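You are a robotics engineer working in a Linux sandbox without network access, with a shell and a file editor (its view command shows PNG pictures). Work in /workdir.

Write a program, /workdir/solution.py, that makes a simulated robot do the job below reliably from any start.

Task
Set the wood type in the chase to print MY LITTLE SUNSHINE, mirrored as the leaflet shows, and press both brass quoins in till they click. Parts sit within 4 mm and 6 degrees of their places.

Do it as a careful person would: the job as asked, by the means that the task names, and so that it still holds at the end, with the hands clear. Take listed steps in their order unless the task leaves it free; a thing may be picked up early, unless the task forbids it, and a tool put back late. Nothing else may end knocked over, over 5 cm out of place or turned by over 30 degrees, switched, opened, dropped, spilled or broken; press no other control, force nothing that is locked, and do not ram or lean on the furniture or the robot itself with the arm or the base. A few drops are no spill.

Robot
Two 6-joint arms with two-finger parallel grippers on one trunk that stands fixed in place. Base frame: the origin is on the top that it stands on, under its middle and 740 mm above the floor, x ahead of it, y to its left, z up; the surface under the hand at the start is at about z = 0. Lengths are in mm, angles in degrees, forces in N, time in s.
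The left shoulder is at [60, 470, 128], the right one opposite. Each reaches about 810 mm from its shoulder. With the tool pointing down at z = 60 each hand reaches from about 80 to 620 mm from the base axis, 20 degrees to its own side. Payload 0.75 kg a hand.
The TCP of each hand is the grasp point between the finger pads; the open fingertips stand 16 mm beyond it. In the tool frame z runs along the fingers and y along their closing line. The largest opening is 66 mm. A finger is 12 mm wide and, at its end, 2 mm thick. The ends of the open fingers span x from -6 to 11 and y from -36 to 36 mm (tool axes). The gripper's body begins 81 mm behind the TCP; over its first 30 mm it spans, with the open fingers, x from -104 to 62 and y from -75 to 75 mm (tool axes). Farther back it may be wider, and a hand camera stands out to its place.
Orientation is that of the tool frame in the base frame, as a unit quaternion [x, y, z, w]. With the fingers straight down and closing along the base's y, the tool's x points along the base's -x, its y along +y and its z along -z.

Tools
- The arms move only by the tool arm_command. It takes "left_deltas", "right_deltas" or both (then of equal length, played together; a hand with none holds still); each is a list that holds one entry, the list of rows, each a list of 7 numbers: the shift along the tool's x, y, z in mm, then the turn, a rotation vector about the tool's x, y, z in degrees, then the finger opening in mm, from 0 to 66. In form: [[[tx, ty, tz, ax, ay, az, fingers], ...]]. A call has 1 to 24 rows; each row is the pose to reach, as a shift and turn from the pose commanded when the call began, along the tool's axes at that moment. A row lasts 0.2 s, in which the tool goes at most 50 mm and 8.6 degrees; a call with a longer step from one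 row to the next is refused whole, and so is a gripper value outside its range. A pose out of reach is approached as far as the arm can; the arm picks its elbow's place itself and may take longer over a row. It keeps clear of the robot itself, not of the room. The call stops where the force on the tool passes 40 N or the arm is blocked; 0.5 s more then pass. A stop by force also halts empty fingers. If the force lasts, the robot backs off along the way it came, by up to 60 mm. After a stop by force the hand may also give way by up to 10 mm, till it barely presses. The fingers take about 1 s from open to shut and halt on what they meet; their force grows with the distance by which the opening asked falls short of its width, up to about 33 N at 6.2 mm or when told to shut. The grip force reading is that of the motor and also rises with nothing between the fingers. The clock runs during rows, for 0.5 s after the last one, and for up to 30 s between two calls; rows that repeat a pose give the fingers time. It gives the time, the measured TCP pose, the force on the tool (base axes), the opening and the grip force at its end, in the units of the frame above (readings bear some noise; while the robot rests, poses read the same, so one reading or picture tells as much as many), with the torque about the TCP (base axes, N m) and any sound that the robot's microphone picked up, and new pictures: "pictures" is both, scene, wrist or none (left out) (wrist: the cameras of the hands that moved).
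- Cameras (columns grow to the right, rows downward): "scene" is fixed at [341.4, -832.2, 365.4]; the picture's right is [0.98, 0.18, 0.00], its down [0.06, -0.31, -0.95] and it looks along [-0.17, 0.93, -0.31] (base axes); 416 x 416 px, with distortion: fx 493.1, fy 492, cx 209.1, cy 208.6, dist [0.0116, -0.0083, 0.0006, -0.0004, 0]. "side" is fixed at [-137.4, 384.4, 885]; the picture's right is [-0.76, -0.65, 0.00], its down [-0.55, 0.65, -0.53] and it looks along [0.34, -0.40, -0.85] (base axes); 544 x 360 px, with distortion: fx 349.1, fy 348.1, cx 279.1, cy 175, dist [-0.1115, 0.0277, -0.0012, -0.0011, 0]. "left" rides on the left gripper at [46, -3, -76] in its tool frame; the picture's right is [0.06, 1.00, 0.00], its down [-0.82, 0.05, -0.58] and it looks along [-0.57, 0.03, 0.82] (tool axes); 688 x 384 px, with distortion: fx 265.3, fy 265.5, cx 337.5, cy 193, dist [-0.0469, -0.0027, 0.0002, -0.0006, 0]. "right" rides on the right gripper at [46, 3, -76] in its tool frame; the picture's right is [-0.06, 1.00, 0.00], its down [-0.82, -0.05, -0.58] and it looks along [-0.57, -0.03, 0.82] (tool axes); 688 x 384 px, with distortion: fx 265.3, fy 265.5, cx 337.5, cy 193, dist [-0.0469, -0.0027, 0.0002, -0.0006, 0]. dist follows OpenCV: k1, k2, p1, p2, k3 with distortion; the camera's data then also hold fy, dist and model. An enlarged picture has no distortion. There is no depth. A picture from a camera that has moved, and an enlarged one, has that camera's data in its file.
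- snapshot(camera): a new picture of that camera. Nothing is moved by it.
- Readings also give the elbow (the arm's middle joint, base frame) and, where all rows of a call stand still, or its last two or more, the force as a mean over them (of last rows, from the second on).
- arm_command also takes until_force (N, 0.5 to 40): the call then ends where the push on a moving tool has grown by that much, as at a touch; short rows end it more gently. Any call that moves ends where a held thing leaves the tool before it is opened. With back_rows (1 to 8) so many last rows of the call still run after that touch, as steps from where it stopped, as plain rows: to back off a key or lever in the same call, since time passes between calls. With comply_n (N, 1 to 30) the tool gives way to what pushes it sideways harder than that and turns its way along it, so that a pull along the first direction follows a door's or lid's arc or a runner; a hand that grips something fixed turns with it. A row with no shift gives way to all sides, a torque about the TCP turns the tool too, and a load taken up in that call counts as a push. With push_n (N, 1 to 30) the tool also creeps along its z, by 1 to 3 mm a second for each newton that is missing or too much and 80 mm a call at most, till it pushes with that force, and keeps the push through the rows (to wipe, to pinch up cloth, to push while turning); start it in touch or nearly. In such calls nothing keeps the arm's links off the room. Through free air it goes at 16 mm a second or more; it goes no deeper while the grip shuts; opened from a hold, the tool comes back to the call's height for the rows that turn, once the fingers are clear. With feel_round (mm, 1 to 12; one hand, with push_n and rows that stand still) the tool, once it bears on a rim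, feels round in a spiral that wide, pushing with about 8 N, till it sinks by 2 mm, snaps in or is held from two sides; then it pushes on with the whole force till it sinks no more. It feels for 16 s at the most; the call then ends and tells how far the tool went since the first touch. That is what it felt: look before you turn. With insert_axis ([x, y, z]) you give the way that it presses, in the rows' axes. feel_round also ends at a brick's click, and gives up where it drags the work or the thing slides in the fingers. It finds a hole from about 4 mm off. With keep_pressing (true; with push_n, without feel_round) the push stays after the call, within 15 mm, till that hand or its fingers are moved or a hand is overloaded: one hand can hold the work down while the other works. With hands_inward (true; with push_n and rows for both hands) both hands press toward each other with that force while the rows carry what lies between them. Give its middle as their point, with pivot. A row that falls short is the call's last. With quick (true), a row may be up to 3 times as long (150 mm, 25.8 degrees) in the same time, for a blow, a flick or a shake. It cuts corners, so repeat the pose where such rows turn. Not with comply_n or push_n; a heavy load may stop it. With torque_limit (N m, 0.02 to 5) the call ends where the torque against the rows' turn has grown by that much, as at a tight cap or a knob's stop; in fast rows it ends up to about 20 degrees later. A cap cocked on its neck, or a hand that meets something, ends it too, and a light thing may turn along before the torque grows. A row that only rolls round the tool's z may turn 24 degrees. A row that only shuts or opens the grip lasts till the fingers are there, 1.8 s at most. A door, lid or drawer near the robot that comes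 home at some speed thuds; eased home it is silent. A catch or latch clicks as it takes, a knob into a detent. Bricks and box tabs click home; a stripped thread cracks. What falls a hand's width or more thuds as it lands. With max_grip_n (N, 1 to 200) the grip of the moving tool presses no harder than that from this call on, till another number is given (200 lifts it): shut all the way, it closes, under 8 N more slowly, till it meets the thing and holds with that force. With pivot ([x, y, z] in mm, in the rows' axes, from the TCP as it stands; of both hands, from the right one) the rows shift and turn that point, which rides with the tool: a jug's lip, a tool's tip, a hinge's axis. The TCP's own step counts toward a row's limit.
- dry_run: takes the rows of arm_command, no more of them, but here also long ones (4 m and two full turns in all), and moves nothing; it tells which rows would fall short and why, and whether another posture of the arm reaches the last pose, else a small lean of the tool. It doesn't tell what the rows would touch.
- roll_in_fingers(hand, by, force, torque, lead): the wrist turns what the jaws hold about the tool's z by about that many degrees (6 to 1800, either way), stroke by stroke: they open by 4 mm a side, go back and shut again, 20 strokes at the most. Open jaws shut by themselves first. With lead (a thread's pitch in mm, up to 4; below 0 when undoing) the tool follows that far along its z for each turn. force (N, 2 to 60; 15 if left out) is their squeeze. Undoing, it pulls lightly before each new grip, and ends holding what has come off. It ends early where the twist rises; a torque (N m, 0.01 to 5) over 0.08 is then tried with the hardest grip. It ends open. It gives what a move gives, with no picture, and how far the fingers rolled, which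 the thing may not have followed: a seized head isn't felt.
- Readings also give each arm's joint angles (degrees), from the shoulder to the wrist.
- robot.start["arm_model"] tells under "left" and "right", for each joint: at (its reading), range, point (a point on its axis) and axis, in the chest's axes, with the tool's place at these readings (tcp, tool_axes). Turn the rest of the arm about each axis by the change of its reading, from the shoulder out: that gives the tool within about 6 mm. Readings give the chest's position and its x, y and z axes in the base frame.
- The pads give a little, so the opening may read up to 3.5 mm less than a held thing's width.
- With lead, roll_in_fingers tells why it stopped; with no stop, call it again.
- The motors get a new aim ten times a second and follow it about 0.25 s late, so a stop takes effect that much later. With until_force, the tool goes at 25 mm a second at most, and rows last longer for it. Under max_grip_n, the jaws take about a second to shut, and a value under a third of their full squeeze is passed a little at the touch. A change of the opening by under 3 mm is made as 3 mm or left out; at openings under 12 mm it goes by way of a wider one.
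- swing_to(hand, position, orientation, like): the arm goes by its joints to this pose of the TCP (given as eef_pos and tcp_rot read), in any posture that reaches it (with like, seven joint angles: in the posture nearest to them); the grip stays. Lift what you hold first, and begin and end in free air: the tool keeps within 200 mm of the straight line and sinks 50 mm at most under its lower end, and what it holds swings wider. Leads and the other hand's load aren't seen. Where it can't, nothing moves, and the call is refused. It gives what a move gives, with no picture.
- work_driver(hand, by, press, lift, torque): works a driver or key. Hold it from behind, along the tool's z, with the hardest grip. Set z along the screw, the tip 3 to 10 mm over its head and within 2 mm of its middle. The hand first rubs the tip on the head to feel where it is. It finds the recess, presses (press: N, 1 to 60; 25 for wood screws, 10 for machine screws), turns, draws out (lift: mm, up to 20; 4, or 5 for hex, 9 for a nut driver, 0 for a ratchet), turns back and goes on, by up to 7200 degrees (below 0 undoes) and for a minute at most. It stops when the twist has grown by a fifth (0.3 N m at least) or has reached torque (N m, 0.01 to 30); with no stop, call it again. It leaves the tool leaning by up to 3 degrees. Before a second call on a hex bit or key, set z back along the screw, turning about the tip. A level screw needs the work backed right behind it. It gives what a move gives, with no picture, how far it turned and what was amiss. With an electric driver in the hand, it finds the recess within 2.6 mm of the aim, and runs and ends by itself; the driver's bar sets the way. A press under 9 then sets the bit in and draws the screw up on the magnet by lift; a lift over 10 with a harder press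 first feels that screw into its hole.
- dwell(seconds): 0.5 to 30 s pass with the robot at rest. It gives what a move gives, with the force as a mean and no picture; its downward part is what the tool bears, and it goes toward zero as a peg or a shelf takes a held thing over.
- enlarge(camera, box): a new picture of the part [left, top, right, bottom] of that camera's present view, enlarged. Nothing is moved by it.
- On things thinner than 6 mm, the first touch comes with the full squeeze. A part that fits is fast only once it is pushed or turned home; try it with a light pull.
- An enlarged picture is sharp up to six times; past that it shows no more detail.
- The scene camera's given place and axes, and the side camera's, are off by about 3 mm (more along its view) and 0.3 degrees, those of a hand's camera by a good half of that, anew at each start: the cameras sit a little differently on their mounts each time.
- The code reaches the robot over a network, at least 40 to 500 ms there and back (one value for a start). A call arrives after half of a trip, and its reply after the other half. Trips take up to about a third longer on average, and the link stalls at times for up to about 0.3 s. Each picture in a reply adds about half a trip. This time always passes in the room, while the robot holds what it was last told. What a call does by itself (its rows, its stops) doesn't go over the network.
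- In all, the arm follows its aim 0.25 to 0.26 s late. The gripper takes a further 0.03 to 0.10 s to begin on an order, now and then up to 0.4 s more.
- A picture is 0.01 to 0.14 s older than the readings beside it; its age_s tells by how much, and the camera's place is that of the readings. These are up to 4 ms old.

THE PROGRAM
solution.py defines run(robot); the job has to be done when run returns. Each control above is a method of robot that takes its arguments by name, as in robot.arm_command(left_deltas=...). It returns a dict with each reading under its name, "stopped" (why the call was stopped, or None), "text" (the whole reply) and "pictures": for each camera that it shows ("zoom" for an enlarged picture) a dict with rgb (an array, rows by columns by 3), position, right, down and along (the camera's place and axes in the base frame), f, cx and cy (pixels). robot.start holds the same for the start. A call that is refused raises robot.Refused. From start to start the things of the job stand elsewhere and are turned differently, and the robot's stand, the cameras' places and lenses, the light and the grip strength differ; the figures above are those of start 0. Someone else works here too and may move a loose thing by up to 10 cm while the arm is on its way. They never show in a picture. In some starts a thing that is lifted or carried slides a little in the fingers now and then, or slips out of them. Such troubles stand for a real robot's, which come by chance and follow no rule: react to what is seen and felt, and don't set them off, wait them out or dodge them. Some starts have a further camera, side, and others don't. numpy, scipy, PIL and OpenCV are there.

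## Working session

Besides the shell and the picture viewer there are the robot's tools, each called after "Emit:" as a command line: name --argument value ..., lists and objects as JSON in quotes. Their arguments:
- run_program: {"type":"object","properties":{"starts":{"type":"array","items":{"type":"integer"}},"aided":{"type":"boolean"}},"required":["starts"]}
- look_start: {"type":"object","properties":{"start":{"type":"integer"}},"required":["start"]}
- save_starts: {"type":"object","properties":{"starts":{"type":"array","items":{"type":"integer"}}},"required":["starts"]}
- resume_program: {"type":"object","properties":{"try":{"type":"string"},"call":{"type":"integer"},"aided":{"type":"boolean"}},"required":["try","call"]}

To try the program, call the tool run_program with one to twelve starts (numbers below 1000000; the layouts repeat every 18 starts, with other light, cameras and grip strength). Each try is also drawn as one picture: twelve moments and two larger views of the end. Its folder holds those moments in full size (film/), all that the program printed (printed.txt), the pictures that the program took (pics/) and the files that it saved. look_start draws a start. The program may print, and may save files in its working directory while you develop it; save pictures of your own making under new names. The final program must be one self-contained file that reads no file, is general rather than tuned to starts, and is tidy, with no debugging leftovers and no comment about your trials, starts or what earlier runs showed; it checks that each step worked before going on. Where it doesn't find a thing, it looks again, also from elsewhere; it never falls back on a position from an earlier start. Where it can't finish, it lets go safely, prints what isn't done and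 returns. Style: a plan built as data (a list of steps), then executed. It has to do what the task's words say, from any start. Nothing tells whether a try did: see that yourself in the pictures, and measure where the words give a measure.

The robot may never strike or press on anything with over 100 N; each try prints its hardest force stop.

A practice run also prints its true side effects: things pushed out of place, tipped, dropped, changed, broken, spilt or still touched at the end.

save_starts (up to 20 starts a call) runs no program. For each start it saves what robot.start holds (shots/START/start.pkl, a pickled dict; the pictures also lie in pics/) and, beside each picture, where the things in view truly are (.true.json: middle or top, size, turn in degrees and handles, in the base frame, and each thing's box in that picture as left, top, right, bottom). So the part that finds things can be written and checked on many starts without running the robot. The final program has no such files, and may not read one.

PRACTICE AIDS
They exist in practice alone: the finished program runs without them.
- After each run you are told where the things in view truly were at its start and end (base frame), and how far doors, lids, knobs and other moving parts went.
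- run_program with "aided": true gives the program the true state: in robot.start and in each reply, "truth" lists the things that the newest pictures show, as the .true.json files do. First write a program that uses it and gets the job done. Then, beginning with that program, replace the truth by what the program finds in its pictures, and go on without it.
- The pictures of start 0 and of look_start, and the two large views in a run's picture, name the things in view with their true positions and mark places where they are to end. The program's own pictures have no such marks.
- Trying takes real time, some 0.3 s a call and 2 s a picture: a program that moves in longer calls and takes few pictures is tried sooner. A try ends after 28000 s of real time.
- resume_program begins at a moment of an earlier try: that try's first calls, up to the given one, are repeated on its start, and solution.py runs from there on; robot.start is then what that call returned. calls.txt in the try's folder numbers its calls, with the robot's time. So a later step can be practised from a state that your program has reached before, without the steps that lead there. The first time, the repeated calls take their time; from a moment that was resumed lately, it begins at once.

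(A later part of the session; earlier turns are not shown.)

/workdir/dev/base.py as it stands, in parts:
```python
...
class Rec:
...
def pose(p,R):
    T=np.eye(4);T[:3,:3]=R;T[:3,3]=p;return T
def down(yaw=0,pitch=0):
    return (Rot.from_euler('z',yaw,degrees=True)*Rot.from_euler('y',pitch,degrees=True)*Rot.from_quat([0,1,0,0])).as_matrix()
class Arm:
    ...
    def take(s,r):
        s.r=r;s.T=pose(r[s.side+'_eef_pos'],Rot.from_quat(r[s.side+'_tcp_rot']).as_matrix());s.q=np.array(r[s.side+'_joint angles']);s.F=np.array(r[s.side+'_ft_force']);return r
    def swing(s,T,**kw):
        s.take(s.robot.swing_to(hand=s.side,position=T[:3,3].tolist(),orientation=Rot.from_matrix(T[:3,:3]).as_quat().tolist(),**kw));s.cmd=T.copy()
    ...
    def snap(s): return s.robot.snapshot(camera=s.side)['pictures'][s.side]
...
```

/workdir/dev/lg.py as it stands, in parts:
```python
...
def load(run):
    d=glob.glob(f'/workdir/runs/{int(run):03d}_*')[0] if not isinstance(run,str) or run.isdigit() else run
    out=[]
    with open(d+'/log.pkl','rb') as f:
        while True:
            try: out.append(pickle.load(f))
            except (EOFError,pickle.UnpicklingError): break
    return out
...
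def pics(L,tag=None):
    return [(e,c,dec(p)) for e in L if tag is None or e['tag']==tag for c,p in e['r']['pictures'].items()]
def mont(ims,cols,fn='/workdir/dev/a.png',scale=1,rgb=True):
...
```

View /workdir/dev/a.png

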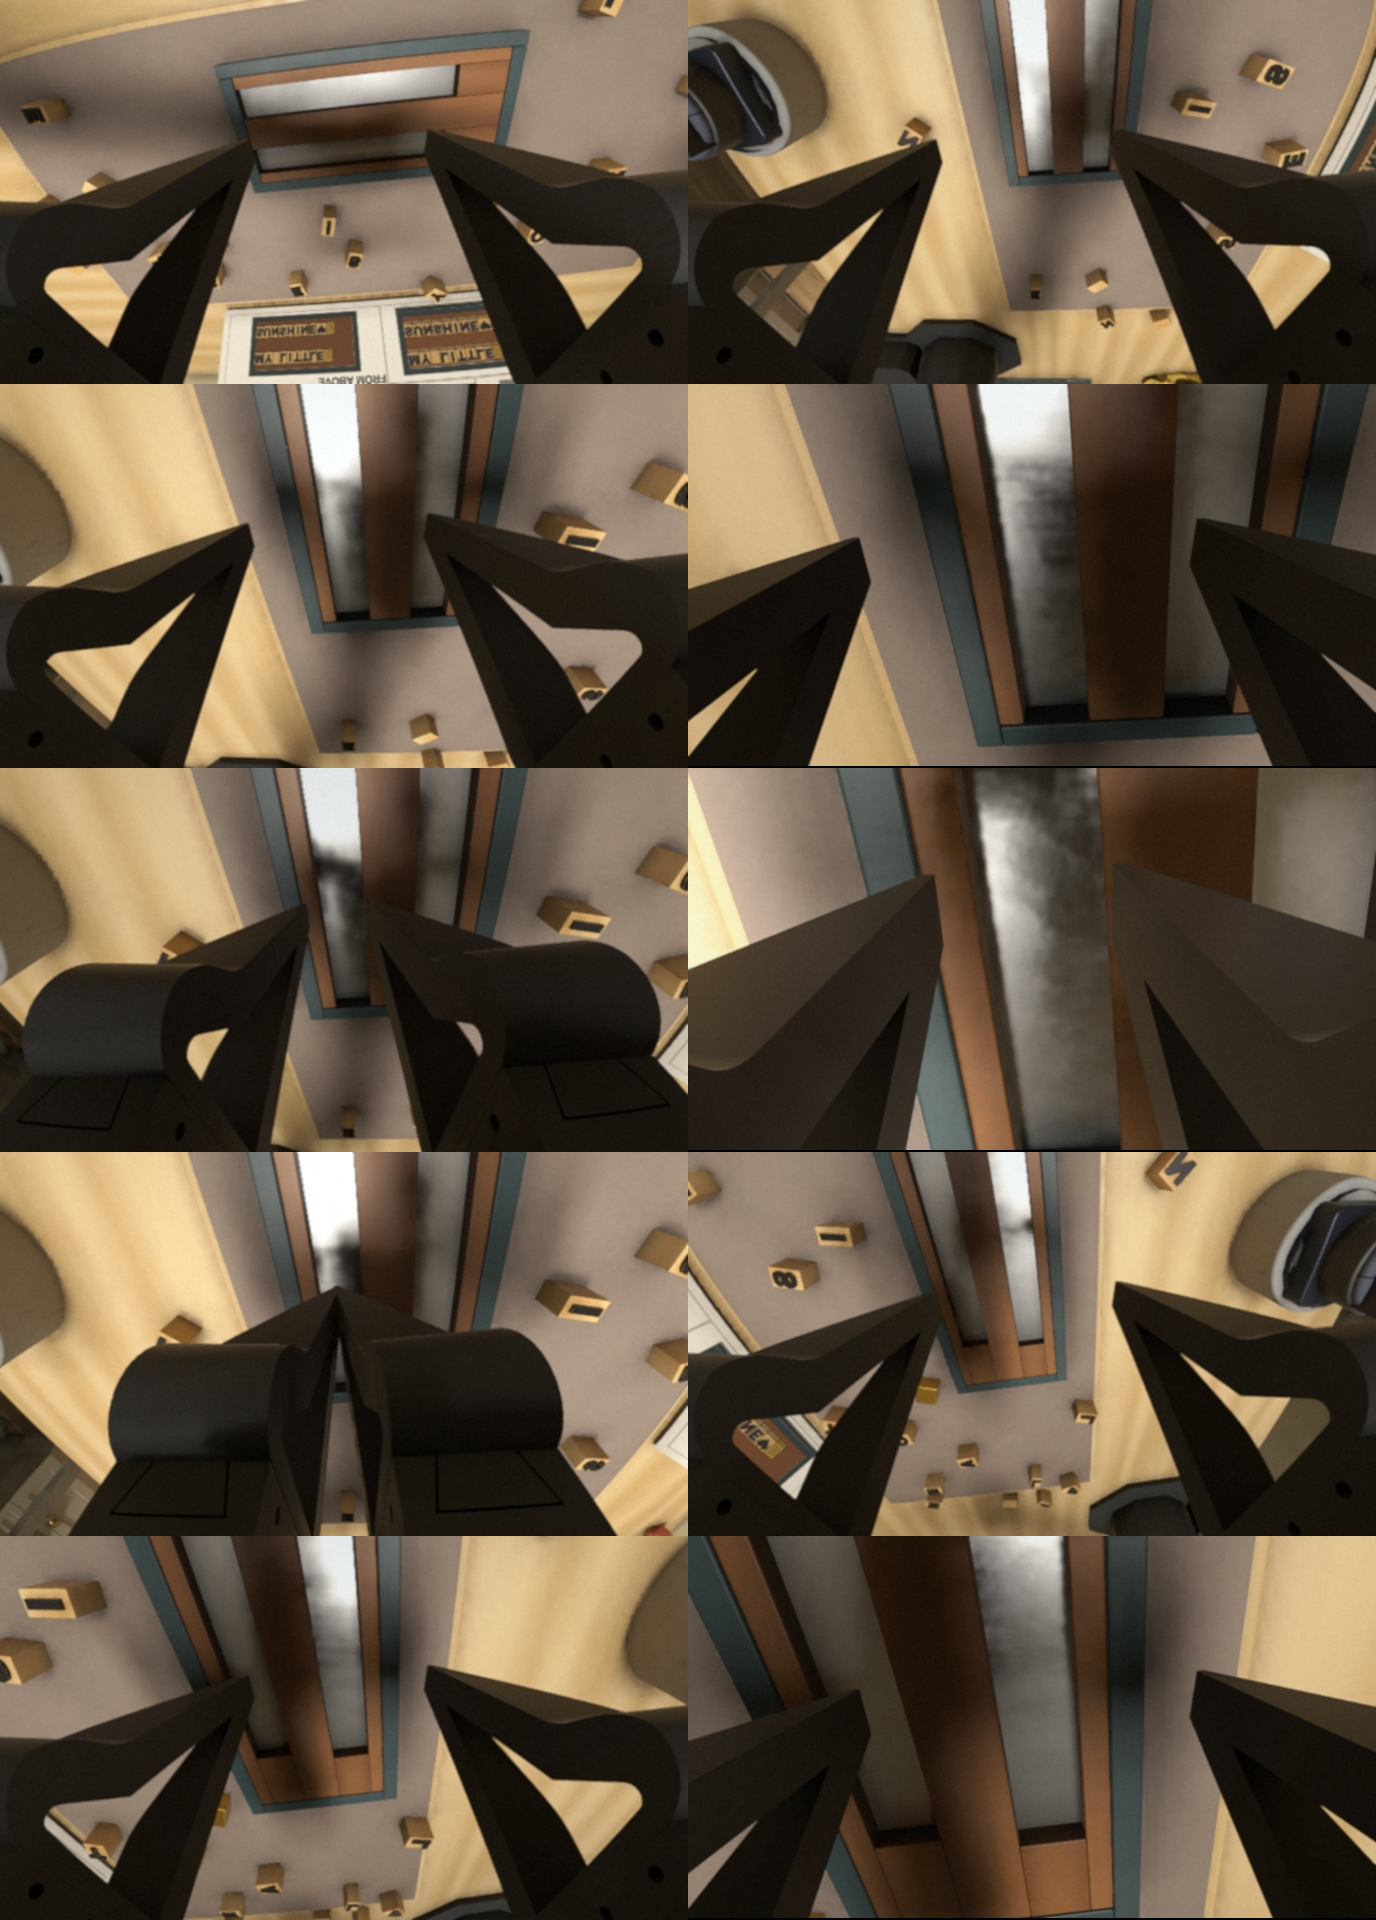

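View /workdir/dev/b.png

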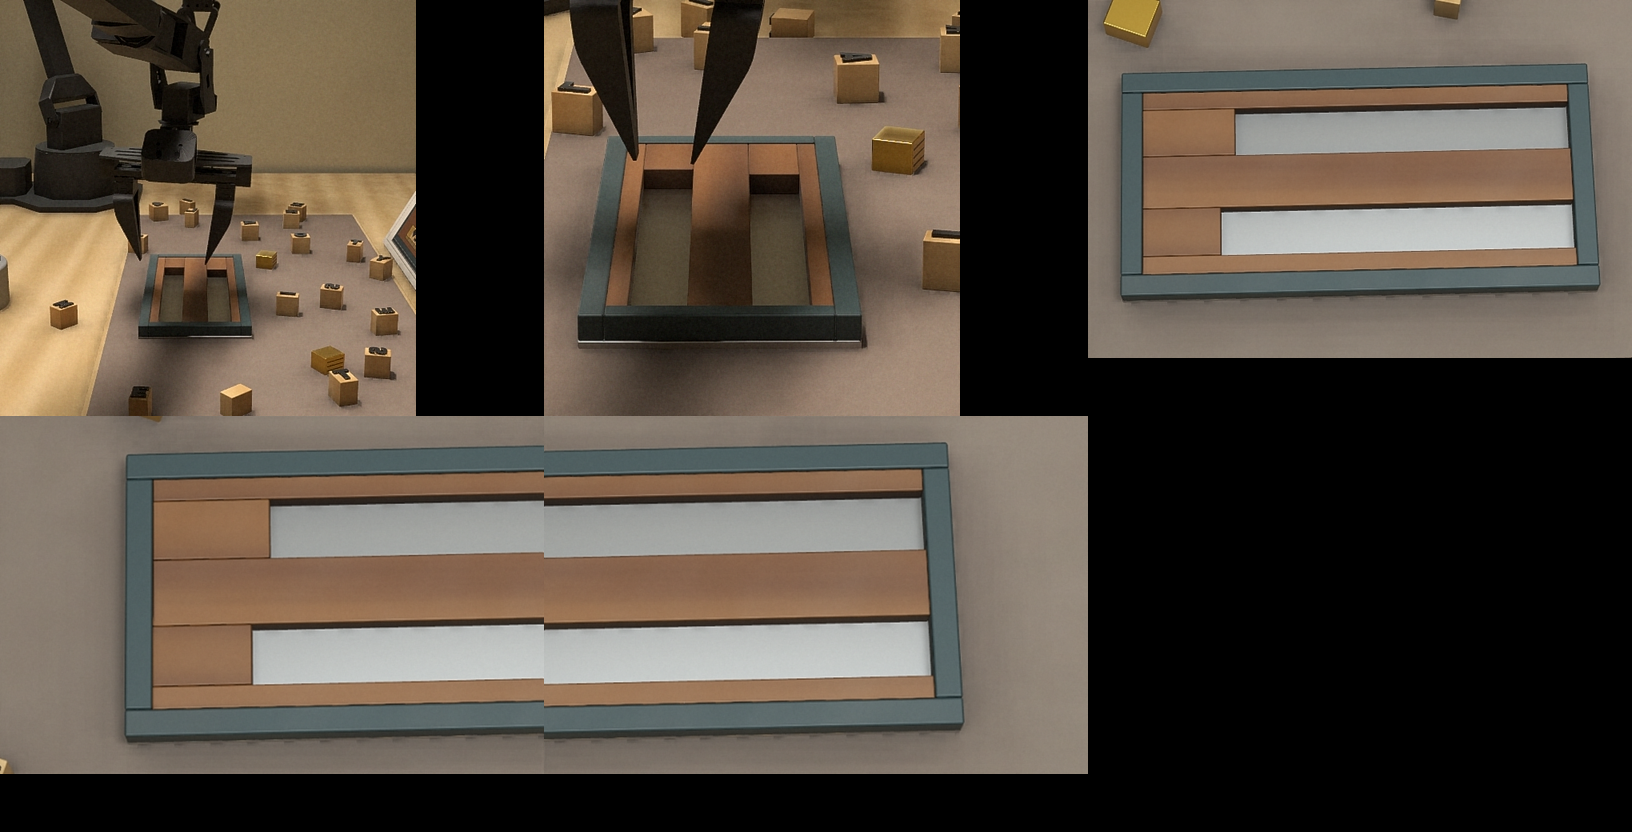

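View /workdir/dev/c.png

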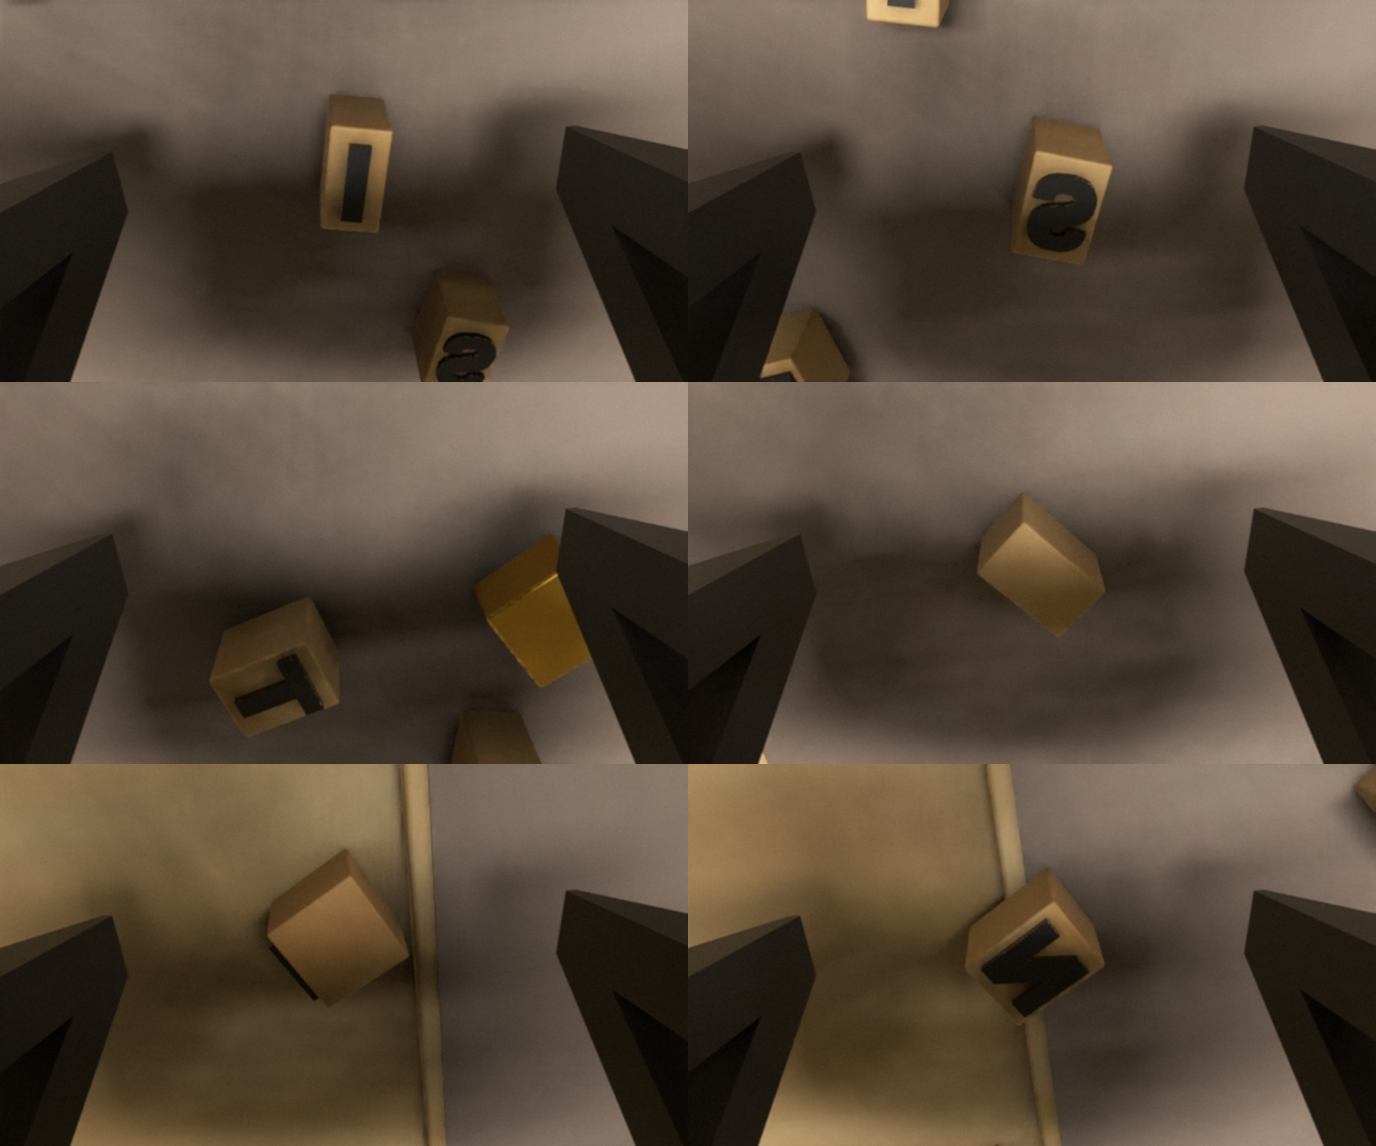

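```bash
cd /workdir/dev; cat > plot.py <<'E'
import numpy as np, cv2
def plot(series,W=700,H=260,title=''):
    im=np.full((H,W,3),255,np.uint8)
    cols=[(220,0,0),(0,150,0),(0,0,220),(200,120,0),(150,0,150),(0,150,150),(90,90,90)]
    S=[(np.arange(len(s)),np.asarray(s,float)) if not isinstance(s,tuple) else (np.asarray(s[0],float),np.asarray(s[1],float)) for s in series]
    x0=min(s[0].min() for s in S);x1=max(s[0].max() for s in S);y0=min(s[1].min() for s in S);y1=max(s[1].max() for s in S)+1e-9
    f=lambda x,y:(int(45+(x-x0)/(x1-x0+1e-9)*(W-55)),int(H-20-(y-y0)/(y1-y0)*(H-40)))
    for v in np.linspace(y0,y1,5): cv2.line(im,f(x0,v),f(x1,v),(225,225,225));cv2.putText(im,'%.2f'%v,(0,f(x0,v)[1]),0,.35,(0,0,0))
    for v in np.linspace(x0,x1,5): cv2.putText(im,'%.1f'%v,(f(v,y0)[0]-15,H-5),0,.35,(0,0,0))
    for (x,y),c in zip(S,cols*5):
        for a,b in zip(x,y): cv2.circle(im,f(a,b),2,c,-1)
    cv2.putText(im,title,(50,12),0,.45,(0,0,0)); return im
E
cat > kin0.py <<'E'
import numpy as np
from scipy.spatial.transform import Rotation as Rot
J=[0,1,3,4,5,6]
class Kin:
    def __init__(s,start,side):
        m=start['arm_model'][side]; A=np.array(start['chest axes']).T; c=np.array(start['chest position'])
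        s.q0=np.array(m['at'])[J]; s.ax=np.array(m['axis'])[J]@A.T; s.ax/=np.linalg.norm(s.ax,axis=1)[:,None]; s.pt=np.array(m['point'])[J]@A.T+c
        s.T0=np.eye(4); s.T0[:3,:3]=Rot.from_matrix(A@np.array(m['tool_axes']).T).as_matrix(); s.T0[:3,3]=A@m['tcp']+c
    def chain(s,q):
        T=np.eye(4);ax=[];pt=[]
        for a,p,d in zip(s.ax,s.pt,q-s.q0):
            ax.append(T[:3,:3]@a);pt.append(T[:3,:3]@p+T[:3,3])
            R=Rot.from_rotvec(a*np.radians(d)).as_matrix();S=np.eye(4);S[:3,:3]=R;S[:3,3]=p-R@p;T=T@S
        return T@s.T0,np.array(ax),np.array(pt)
    def fk(s,q): return s.chain(q)[0]
    def jac(s,q):
        T,ax,pt=s.chain(q); return T,np.vstack([np.cross(ax,T[:3,3]-pt).T*np.pi/180,ax.T])
    def ik(s,T,q):
        q=q.copy()
        for i in range(30):
            C,Jm=s.jac(q); e=np.r_[T[:3,3]-C[:3,3],Rot.from_matrix(T[:3,:3]@C[:3,:3].T).as_rotvec(degrees=True)]
            d=np.linalg.solve(Jm.T@Jm+1e-6*np.eye(6),Jm.T@e); q+=d*min(1,15/(abs(d).max()+1e-9))
            if abs(d).max()<1e-4:break
        return q
def rpose(r,side):
    T=np.eye(4);T[:3,:3]=Rot.from_quat(r[side+'_tcp_rot']).as_matrix();T[:3,3]=r[side+'_eef_pos'];return T
E
python3 -c "
from lg import *;from kin0 import *;from plot import *
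L=load(4);K=Kin(L[0]['r'],'right')
E=[]
for e in L:
    r=e['r']
    if 'right_eef_pos' in r:
        q=np.array(r['right_joint angles'])[J];T=K.fk(q);E.append(np.r_[T[:3,3]-r['right_eef_pos'],Rot.from_matrix(T[:3,:3].T@rpose(r,'right')[:3,:3]).as_rotvec(degrees=True)])
print('fk err',abs(np.array(E)).max(0),np.array(E).std(0))
S=[e for e in L if e['tag']=='servo']
print([e['name'] for e in S[:8]])
S=S[-125:]
T=np.eye(4);T[:3,:3]=(Rot.from_euler('z',-90,degrees=True)*Rot.from_quat([0,1,0,0])).as_matrix();T[:3,3]=[250,-30,120]
C=[];M=[];QC=[];QM=[];F=[];TQ=[]
for i,e in enumerate(S):
    r=e['r']
    if i>=5: T[:3,3]+=T[:3,:3]@np.array(e['kw']['right_deltas'][0][-1][:3])
    q=np.array(r['right_joint angles'])[J]
    C.append(T[:3,3].copy());M.append(r['right_eef_pos']);QC.append(K.ik(T,q));QM.append(K.ik(rpose(r,'right'),q))
    Jm=K.jac(q)[1];TQ.append(Jm[:3].T@r['right_ft_force']*180/np.pi/1000+Jm[3:].T@r['right_torque'])
C,M,QC,QM,TQ=map(np.array,(C,M,QC,QM,TQ))
ims=[plot([C[:,i],M[:,i]],500,200,'xyz'[i]) for i in range(3)]+[plot([QC[:,i],QM[:,i]],500,200,'q%d'%i) for i in range(6)]+[plot([(QC[:,i]-QM[:,i],TQ[:,i])],500,200,'tau vs lag %d'%i) for i in range(6)]
mont(ims,3)
print(S[10]['r']['text'])
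"
```

```text
fk err [0.76 0.94 0.83 0.14 0.19 0.16] [0.27 0.22 0.3  0.05 0.06 0.05]
['arm_command', 'dwell', 'dwell', 'dwell', 'dwell', 'arm_command', 'arm_command', 'arm_command']
t: 51.0
left_eef_pos: [250.0, 329.5, 245.8]
left_tcp_rot: [0.0, 1.0, 0.004, -0.005]
left_ft_force: [2.5, -2.0, 0.2]
left_torque: [-0.02, 0.02, 0.0]
left_grip_width: 66.0
left_finger_force: 0.1
left_joint angles: [36.5, -22.6, 0.0, 109.2, 0.0, 94.3, 36.5]
left_elbow: [12.0, 505.8, 428.1]
right_eef_pos: [253.7, -32.2, 112.9]
right_tcp_rot: [0.707, 0.707, -0.007, 0.004]
right_ft_force: [-9.7, -18.5, -4.6]
right_torque: [0.4, -0.1, -0.01]
right_grip_width: 66.0
right_finger_force: 0.0
right_joint angles: [66.2, 26.5, 0.0, 74.5, -0.1, 79.9, 156.1]
right_elbow: [136.2, -299.0, 369.8]
right joints allow a turn about the tool's z of: [20.0, -330.0]
chest position: [-0.2, 0.1, 128.0]
chest axes: [[1.0, 0.0, 0.0], [0.0, 1.0, 0.0], [0.0, 0.0, 1.0]]
```

View /workdir/dev/a.png

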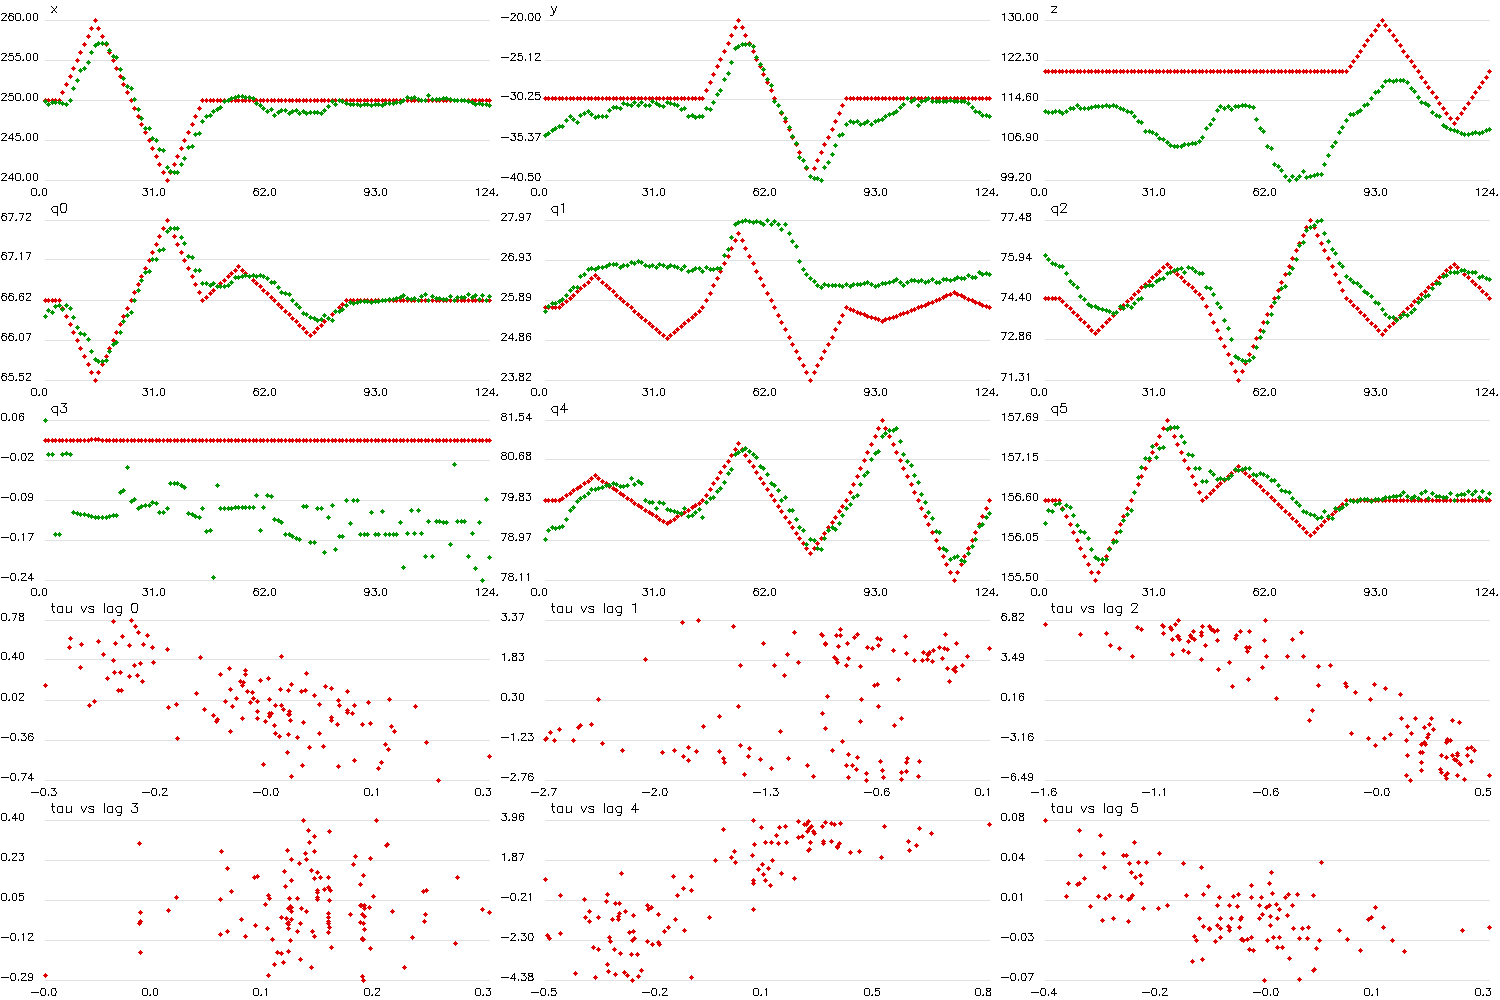

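```bash
cd /workdir/dev; cat > cam0.py <<'E'
import numpy as np, cv2
class Cam:
    def __init__(s,p):
        s.rgb=p['rgb'];R=np.array([p['right'],p['down'],p['along']]);U,_,V=np.linalg.svd(R);s.R=U@V;s.C=np.array(p['position'],float)
        s.f=np.array([p['f'],p.get('fy',p['f'])]);s.c=np.array([p['cx'],p['cy']]);s.d=np.array(p.get('dist',np.zeros(5)),float)
    def proj(s,P):
        X=(np.asarray(P,float)-s.C)@s.R.T;x=X[...,0]/X[...,2];y=X[...,1]/X[...,2];r=x*x+y*y;k1,k2,p1,p2,k3=s.d
        g=1+r*(k1+r*(k2+r*k3))
        return np.stack([x*g+2*p1*x*y+p2*(r+2*x*x),y*g+p1*(r+2*y*y)+2*p2*x*y],-1)*s.f+s.c
    def ray(s,uv):
        K=np.array([[s.f[0],0,s.c[0]],[0,s.f[1],s.c[1]],[0,0,1]])
        xy=cv2.undistortPoints(np.asarray(uv,float).reshape(-1,1,2),K,s.d).reshape(-1,2)
        return np.c_[xy,np.ones(len(xy))]@s.R
    def onz(s,uv,z):
        d=s.ray(uv);return s.C+d*((z-s.C[2])/d[:,2])[:,None]
    def samp(s,P,img=None):
        uv=s.proj(P).astype(np.float32);return cv2.remap(s.rgb if img is None else img,uv[...,0],uv[...,1],cv2.INTER_LINEAR)
E
python3 -c "
from lg import *;from cam0 import *;from plot import *
L=load(4);P=pics(L,'side');c=Cam(P[1][2])
px=np.array([[1122,73],[1587,64],[1600,284],[1121,295]])-[1088,0]
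Q=c.onz(px,19);print(Q,np.linalg.norm(Q-np.roll(Q,1,0),axis=1))
o=Q.mean(0);u=(Q[0]+Q[3]-Q[1]-Q[2]);u/=np.linalg.norm(u);v=np.cross(u,[0,0,1]);print(o,u,v)
def prof(c,a,b,ra,rb):
    s=np.arange(*ra,0.05);t=np.linspace(*rb,60)
    im=c.samp(o+s[None,:,None]*a+t[:,None,None]*b,c.rgb.astype(np.float32)).mean(0)
    g=np.linalg.norm(np.gradient(np.log(im+5),axis=0),axis=1)
    k=[i for i in range(8,len(s)-8) if g[i]==g[i-8:i+9].max() and g[i]>0.005]
    print([(round(float(s[i]),2),round(float(g[i])*100,1)) for i in k]);return plot([(s,im[:,0]),(s,im[:,1]),(s,im[:,2])],1400,200)
c1=Cam(P[2][2]);c2=Cam(P[3][2])
ims=[prof(c1,v,u,(-60,60),(20,45)),prof(c1,v,u,(-60,60),(72,90)),prof(c2,v,u,(-60,60),(-90,-60)),prof(c,u,v,(-120,120),(18,30)),prof(c,u,v,(-120,120),(-30,-18))]
mont(ims[:2]+ims[3:],1)
"
```

```text
[[ 303.72  110.36   19.  ]
 [ 303.3  -109.55   19.  ]
 [ 196.5  -109.45   19.  ]
 [ 196.24  110.24   19.  ]] [107.48 219.92 106.8  219.69]
[249.94   0.4   19.  ] [0. 1. 0.] [ 1. -0.  0.]
[(-57.45, 1.2), (-56.2, 6.9), (-53.55, 9.1), (-44.55, 9.9), (-43.95, 12.1), (-35.7, 9.7), (-15.1, 24.0), (-12.75, 13.5), (12.2, 9.3), (32.45, 18.7), (35.1, 14.3), (43.5, 15.7), (44.15, 13.9), (53.8, 7.6)]
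[(-57.95, 0.7), (-57.35, 1.3), (-56.25, 8.6), (-53.6, 8.4), (-44.5, 9.9), (-43.85, 12.5), (-35.9, 12.7), (-35.35, 12.0), (-13.2, 10.4), (-12.65, 14.9), (12.0, 11.7), (12.55, 11.1), (34.8, 11.5), (35.4, 13.3), (43.5, 13.5), (44.2, 11.9), (53.8, 7.8)]
[(-56.35, 6.6), (-53.7, 9.2), (-44.7, 8.9), (-44.05, 11.4), (-35.85, 10.5), (-15.15, 21.1), (-12.95, 13.6), (12.2, 10.5), (32.35, 20.7), (35.15, 14.9), (43.6, 15.0), (44.25, 12.9), (45.2, 4.4), (53.8, 9.9)]
[(-109.8, 7.1), (-109.2, 6.4), (-100.25, 8.5), (-98.95, 14.5), (-97.3, 0.7), (-96.85, 0.8), (56.8, 12.3), (57.45, 10.2), (100.35, 18.1), (109.75, 4.4), (110.35, 6.1), (112.2, 0.8), (112.65, 0.7)]
[(-109.9, 7.4), (-109.3, 6.3), (-100.25, 8.2), (-99.05, 16.9), (-96.9, 0.6), (63.75, 15.1), (64.35, 17.0), (98.35, 0.6), (100.2, 20.5), (109.9, 9.4), (111.95, 0.8), (113.75, 0.5)]
```

View /workdir/dev/a.png

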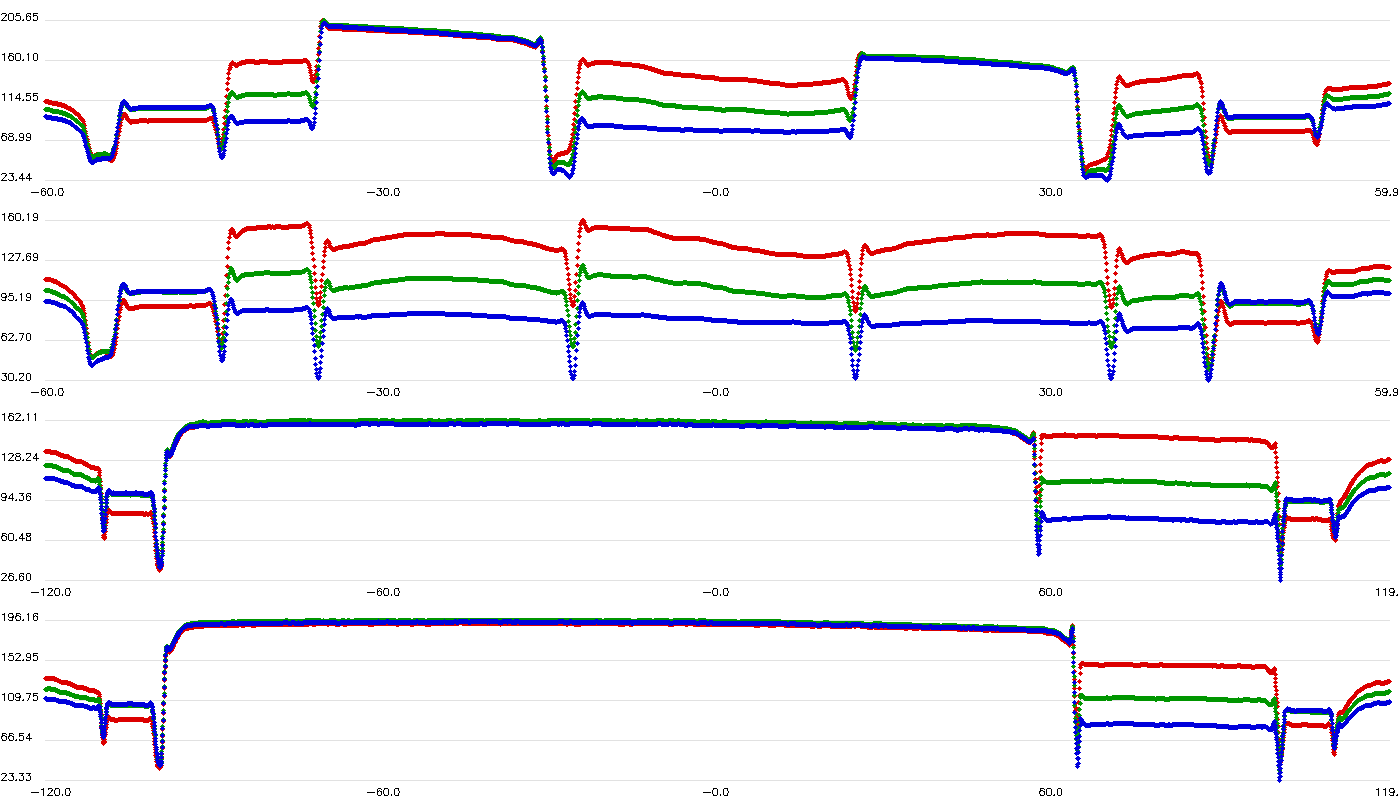

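```bash
cd /workdir; cat > dev/e2.py <<'E'
def run(robot):
    robot=Rec(robot)
    rng=np.random.default_rng(int(robot.start['left_eef_pos'][1]*10))
    A={'left':Arm(robot,'left'),'right':Arm(robot,'right')}
    K={s:Kin(robot.start,s) for s in A}
    home={'left':pose([250,360,250],down()),'right':pose([250,-360,250],down())}
    for s in A: A[s].swing(home[s])
    robot.tag='fixed'
    robot.snapshot(camera='side');robot.snapshot(camera='scene')
    from_teal=robot.snapshot(camera='side')['pictures']['side']
    c=Cam(from_teal);g=np.stack(np.meshgrid(np.arange(100,400,2.),np.arange(-200,200,2.),[17.],indexing='ij'),-1)[:,:,0]
    im=c.samp(g).astype(float);m=(im[...,0]<im[...,1]*0.95)&(im[...,1]>30);ctr=np.r_[np.median(g[m][:,0]),np.percentile(g[m][:,1],[2,98]).mean(),17];ctr[0]=np.percentile(g[m][:,0],[2,98]).mean();print(ctr)
    for cam in ('side','scene'):
        c=Cam(robot.start['pictures'][cam]);uv=c.proj(ctr+np.array([[a,b,0] for a in(-75,75) for b in(-130,130)]))
        robot.enlarge(camera=cam,box=[int(v) for v in (*uv.min(0),*uv.max(0))])
    for s in A:
        a=A[s];sg=1 if s=='left' else -1;n=0
        robot.tag=s
        while n<36:
            yaw=rng.choice([0,0,-90,90,-90,90,45,-45])+rng.uniform(-15,15)
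            p=np.array([rng.uniform(170,370),sg*rng.uniform(-40,250),rng.uniform(90,250)])
            R0=down(yaw);C=p+R0@[46,0,-76];d=ctr-C;d/=np.linalg.norm(d)
            v=R0@np.array([-0.4,0,0.92]);ax=np.cross(v,d);ang=np.degrees(np.arccos(v@d/np.linalg.norm(v)))
            if ang>50: continue
            R=Rot.from_rotvec(ax/np.linalg.norm(ax)*min(ang,30)*rng.uniform(0.5,1),degrees=True).as_matrix()@R0
            T=pose(p,R)
            body=np.array([[x,y,z] for x in(-104,62) for y in(-75,75) for z in (-81,-130)])@R.T+p
            if body[:,0].max()>470 or body[:,0].min()<70 or body[:,2].min()<70: continue
            q=K[s].ik(T,a.q[J])
            if np.linalg.norm(K[s].fk(q)[:3,3]-p)>1 or q[2]<15 or abs(q[5])>165 or abs(q[3])>80 or q[4]>120 or q[4]<25: continue
            a.swing(T,like=[q[0],q[1],0,*q[2:]]);a.take(robot.dwell(seconds=0.5));a.snap();n+=1
        a.swing(home[s])
E
cat dev/base.py dev/kin0.py dev/cam0.py dev/e2.py > solution.py
```

```text
(no output)
```

Emit:
run_program --starts '[7,10,4]'

```text
start 7: the program ran to its end; ended at 228 s after 225 calls; force stops 0; side effects: none; picture: runs/005_start7/film.png
truly, at the start (base frame, mm): letter m type block middle [382.0, -358.0, 10.0], turned -62.0 degrees; letter y type block middle [462.0, 66.0, 19.0], turned -39.0 degrees; blank spacing block middle [283.0, -255.0, 17.0], turned -49.0 degrees; letter l type block middle [178.0, 161.0, 19.0], turned -108.0 degrees; letter i type block middle [237.0, 359.0, 12.0], turned 45.0 degrees; letter t type block middle [371.0, -233.0, 19.0], turned 17.0 degrees; letter t type block middle [443.0, 129.0, 19.0], turned -20.0 degrees; letter l type block middle [244.0, 278.0, 19.0], turned -16.0 degrees; letter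 e type block middle [433.0, -94.0, 19.0], turned -80.0 degrees; letter s type block middle [392.0, -26.0, 19.0], turned -108.0 degrees; letter u type block middle [290.0, 356.0, 8.0], turned -4.0 degrees; letter n type block middle [118.0, -58.0, 12.0], turned 137.0 degrees; letter s type block middle [408.0, -187.0, 19.0], turned 79.0 degrees; letter h type block middle [392.0, 307.0, 19.0], turned 63.0 degrees; letter i type block middle [344.0, -47.0, 19.0], turned 78.0 degrees; letter n type block middle [300.0, -335.0, 19.0], turned -149.0 degrees
truly, at the end (base frame, mm): letter m type block middle [382.0, -358.0, 10.0], turned -62.0 degrees; letter y type block middle [462.0, 66.0, 19.0], turned -39.0 degrees; blank spacing block middle [283.0, -255.0, 17.0], turned -49.0 degrees; letter l type block middle [178.0, 161.0, 19.0], turned -108.0 degrees; letter i type block middle [237.0, 359.0, 12.0], turned 45.0 degrees; letter t type block middle [371.0, -233.0, 19.0], turned 17.0 degrees; letter t type block middle [443.0, 129.0, 19.0], turned -20.0 degrees; letter l type block middle [244.0, 278.0, 19.0], turned -16.0 degrees; letter e type block middle [433.0, -94.0, 19.0], turned -80.0 degrees; letter s type block middle [392.0, -26.0, 19.0], turned -108.0 degrees; letter u type block middle [290.0, 356.0, 8.0], turned -4.0 degrees; letter n type block middle [118.0, -58.0, 12.0], turned 137.0 degrees; letter s type block middle [408.0, -187.0, 19.0], turned 79.0 degrees; letter h type block middle [392.0, 307.0, 19.0], turned 63.0 degrees; letter i type block middle [344.0, -47.0, 19.0], turned 78.0 degrees; letter n type block middle [300.0, -335.0, 19.0], turned -149.0 degrees
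[251.   2.  17.]

start 10: the program ran to its end; ended at 264 s after 225 calls; force stops 0; side effects: none; picture: runs/005_start10/film.png
truly, at the start (base frame, mm): letter m type block middle [330.0, -352.0, 15.0], turned -153.0 degrees; letter y type block middle [407.0, -52.0, 19.0], turned 90.0 degrees; blank spacing block middle [276.0, -328.0, 17.0], turned 52.0 degrees; letter l type block middle [231.0, 368.0, 11.0], turned 13.0 degrees; letter i type block middle [414.0, 231.0, 19.0], turned 162.0 degrees; letter t type block middle [265.0, -233.0, 19.0], turned -149.0 degrees; letter t type block middle [414.0, 178.0, 19.0], turned -14.0 degrees; letter l type block middle [209.0, 179.0, 19.0], turned -15.0 degrees; letter e type block middle [381.0, 74.0, 19.0], turned 43.0 degrees; letter s type block middle [351.0, -200.0, 19.0], turned -25.0 degrees; letter u type block middle [167.0, 109.0, 19.0], turned -82.0 degrees; letter n type block middle [328.0, -273.0, 19.0], turned -160.0 degrees; letter s type block middle [464.0, -137.0, 19.0], turned -135.0 degrees; letter h type block middle [168.0, 162.0, 19.0], turned -19.0 degrees; letter i type block middle [456.0, 23.0, 19.0], turned -58.0 degrees; letter n type block middle [118.0, -160.0, 12.0], turned 42.0 degrees
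truly, at the end (base frame, mm): letter m type block middle [330.0, -352.0, 15.0], turned -153.0 degrees; letter y type block middle [407.0, -52.0, 19.0], turned 90.0 degrees; blank spacing block middle [276.0, -328.0, 17.0], turned 52.0 degrees; letter l type block middle [231.0, 368.0, 11.0], turned 13.0 degrees; letter i type block middle [414.0, 231.0, 19.0], turned 162.0 degrees; letter t type block middle [265.0, -233.0, 19.0], turned -149.0 degrees; letter t type block middle [414.0, 178.0, 19.0], turned -14.0 degrees; letter l type block middle [209.0, 179.0, 19.0], turned -15.0 degrees; letter e type block middle [381.0, 74.0, 19.0], turned 43.0 degrees; letter s type block middle [351.0, -200.0, 19.0], turned -25.0 degrees; letter u type block middle [167.0, 109.0, 19.0], turned -82.0 degrees; letter n type block middle [328.0, -273.0, 19.0], turned -160.0 degrees; letter s type block middle [464.0, -137.0, 19.0], turned -135.0 degrees; letter h type block middle [168.0, 162.0, 19.0], turned -19.0 degrees; letter i type block middle [456.0, 23.0, 19.0], turned -58.0 degrees; letter n type block middle [118.0, -160.0, 12.0], turned 42.0 degrees
[247.   4.  17.]

start 4: the program ran to its end; ended at 286 s after 225 calls; force stops 0; side effects: none; picture: runs/005_start4/film.png
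truly, at the start (base frame, mm): letter m type block middle [299.0, -260.0, 19.0], turned 39.0 degrees; letter y type block middle [354.0, -203.0, 19.0], turned -131.0 degrees; blank spacing block middle [262.0, -316.0, 17.0], turned 97.0 degrees; letter l type block middle [356.0, 261.0, 19.0], turned -93.0 degrees; letter i type block middle [279.0, 281.0, 19.0], turned 83.0 degrees; letter t type block middle [394.0, -296.0, 19.0], turned 98.0 degrees; letter t type block middle [495.0, -25.0, 19.0], turned 10.0 degrees; letter l type block middle [190.0, 224.0, 7.0], turned 37.0 degrees; letter e type block middle [487.0, -104.0, 19.0], turned -85.0 degrees; letter s type block middle [474.0, -259.0, 19.0], turned -160.0 degrees; letter u type block middle [304.0, 177.0, 19.0], turned -170.0 degrees; letter n type block middle [381.0, -336.0, 19.0], turned -118.0 degrees; letter s type block middle [464.0, -171.0, 19.0], turned 105.0 degrees; letter h type block middle [235.0, 260.0, 19.0], turned 53.0 degrees; letter i type block middle [418.0, 66.0, 19.0], turned 110.0 degrees; letter n type block middle [297.0, -377.0, 19.0], turned -109.0 degrees
truly, at the end (base frame, mm): letter m type block middle [299.0, -260.0, 19.0], turned 39.0 degrees; letter y type block middle [354.0, -203.0, 19.0], turned -131.0 degrees; blank spacing block middle [262.0, -316.0, 17.0], turned 97.0 degrees; letter l type block middle [356.0, 261.0, 19.0], turned -93.0 degrees; letter i type block middle [279.0, 281.0, 19.0], turned 83.0 degrees; letter t type block middle [394.0, -296.0, 19.0], turned 98.0 degrees; letter t type block middle [495.0, -25.0, 19.0], turned 10.0 degrees; letter l type block middle [190.0, 224.0, 7.0], turned 37.0 degrees; letter e type block middle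 [487.0, -104.0, 19.0], turned -85.0 degrees; letter s type block middle [474.0, -259.0, 19.0], turned -160.0 degrees; letter u type block middle [304.0, 177.0, 19.0], turned -170.0 degrees; letter n type block middle [381.0, -336.0, 19.0], turned -118.0 degrees; letter s type block middle [464.0, -171.0, 19.0], turned 105.0 degrees; letter h type block middle [235.0, 260.0, 19.0], turned 53.0 degrees; letter i type block middle [418.0, 66.0, 19.0], turned 110.0 degrees; letter n type block middle [297.0, -377.0, 19.0], turned -109.0 degrees
[301. -49.  17.]
```

```bash
cd /workdir/dev; cat > t1.py <<'E'
from lg import *;from cam0 import *;from kin0 import *
L=load(4);P=[x for x in pics(L,'chase') if x[1]!='scene']
idx={id(e):i for i,e in enumerate(L)}
def toolcam(k):
    e,_,p=P[k];i=idx[id(e)]
    while 'right_eef_pos' not in L[i]['r']: i-=1
    r=L[i]['r'];T=rpose(r,'right');c=Cam(p);c.C=T[:3,:3].T@(c.C-T[:3,3]);c.R=c.R@T[:3,:3];return c,r['right_grip_width']
for k in range(len(P)):
    if P[k][2]['rgb'].shape[1]<600: continue
    c,w=toolcam(k);print(k,w,c.C,c.R.round(4).tolist(),c.f)
def tri(k,a,b):
    c,w=toolcam(k);c.C=np.array([46,3,-76.]);out=[]
    for uv,s in((a,-1),(b,1)):
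        d=c.ray([uv])[0];out.append(d)
    # same x,z for both, y differs by the opening
    t=w/(out[1][1]/out[1][2]-out[0][1]/out[0][2]);print(k,w,[c.C+d/d[2]*t for d in out])
tri(3,(170,154),(509,135));tri(3,(182,197),(503,179))
tri(6,(245,108),(426,94));tri(6,(254,177),(422,162))
print(P[0][0]['r'].keys())
ims=[]
for k in (2,5,8):
    im=(255*(P[k][2]['rgb']/255.)**0.5).astype(np.uint8)[110:].copy()
    for x in range(0,688,50): cv2.line(im,(x,0),(x,400),(0,255,0),1) if x%100==0 else None
    for y in range(150,384,50): cv2.line(im,(0,y-110),(688,y-110),(0,255,0),1)
    ims.append(im)
mont(ims,2)
E
python3 t1.py
```

```text
0 66.0 [ 46.1    3.19 -75.36] [[-0.0592, 0.9982, 0.002], [-0.8162, -0.0473, -0.5758], [-0.5747, -0.0357, 0.8176]] [265.3 265.5]
1 66.0 [ 45.99   3.28 -75.7 ] [[-0.0616, 0.9981, 0.0001], [-0.816, -0.0503, -0.5759], [-0.5748, -0.0356, 0.8176]] [265.3 265.5]
2 66.0 [ 46.07   3.12 -75.07] [[-0.0598, 0.9982, 0.0001], [-0.8161, -0.0488, -0.5758], [-0.5748, -0.0345, 0.8176]] [265.3 265.5]
3 66.0 [ 46.07   3.12 -74.57] [[-0.0598, 0.9982, 0.0], [-0.8164, -0.0489, -0.5754], [-0.5744, -0.0344, 0.8179]] [496.8 496.8]
5 22.6 [ 45.86   3.   -75.68] [[-0.0596, 0.9982, -0.0013], [-0.8163, -0.0495, -0.5755], [-0.5745, -0.0333, 0.8178]] [265.3 265.5]
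6 22.6 [ 45.86   3.   -75.68] [[-0.0596, 0.9982, -0.0012], [-0.8163, -0.0495, -0.5755], [-0.5746, -0.0333, 0.8178]] [773. 773.]
8 0.0 [ 46.06   2.72 -75.73] [[-0.0587, 0.9983, -0.0007], [-0.8162, -0.0484, -0.5757], [-0.5747, -0.0332, 0.8177]] [265.3 265.5]
9 66.0 [ 47.01   2.26 -75.52] [[-0.057, 0.9984, 0.0016], [-0.8172, -0.0457, -0.5746], [-0.5736, -0.034, 0.8184]] [265.3 265.5]
10 66.0 [ 46.93   2.34 -75.37] [[-0.0613, 0.9981, 0.0003], [-0.8168, -0.05, -0.5747], [-0.5736, -0.0355, 0.8184]] [265.3 265.5]
11 66.0 [ 46.83   2.24 -75.17] [[-0.0613, 0.9981, 0.0003], [-0.8167, -0.05, -0.5749], [-0.5738, -0.0355, 0.8183]] [496.8 496.8]
3 66.0 [array([  8.09, -32.52,  15.32]), array([ 8.05, 33.48, 15.32])]
3 66.0 [array([ -1.47, -32.46,  15.3 ]), array([-1.29, 33.54, 15.3 ])]
6 22.6 [array([  8.03, -10.61,  15.05]), array([ 8.51, 11.99, 15.05])]
6 22.6 [array([ -2.57, -10.91,  16.73]), array([-1.69, 11.69, 16.73])]
dict_keys(['stopped', 'text', 'taken', 'truth', 'pictures'])
```

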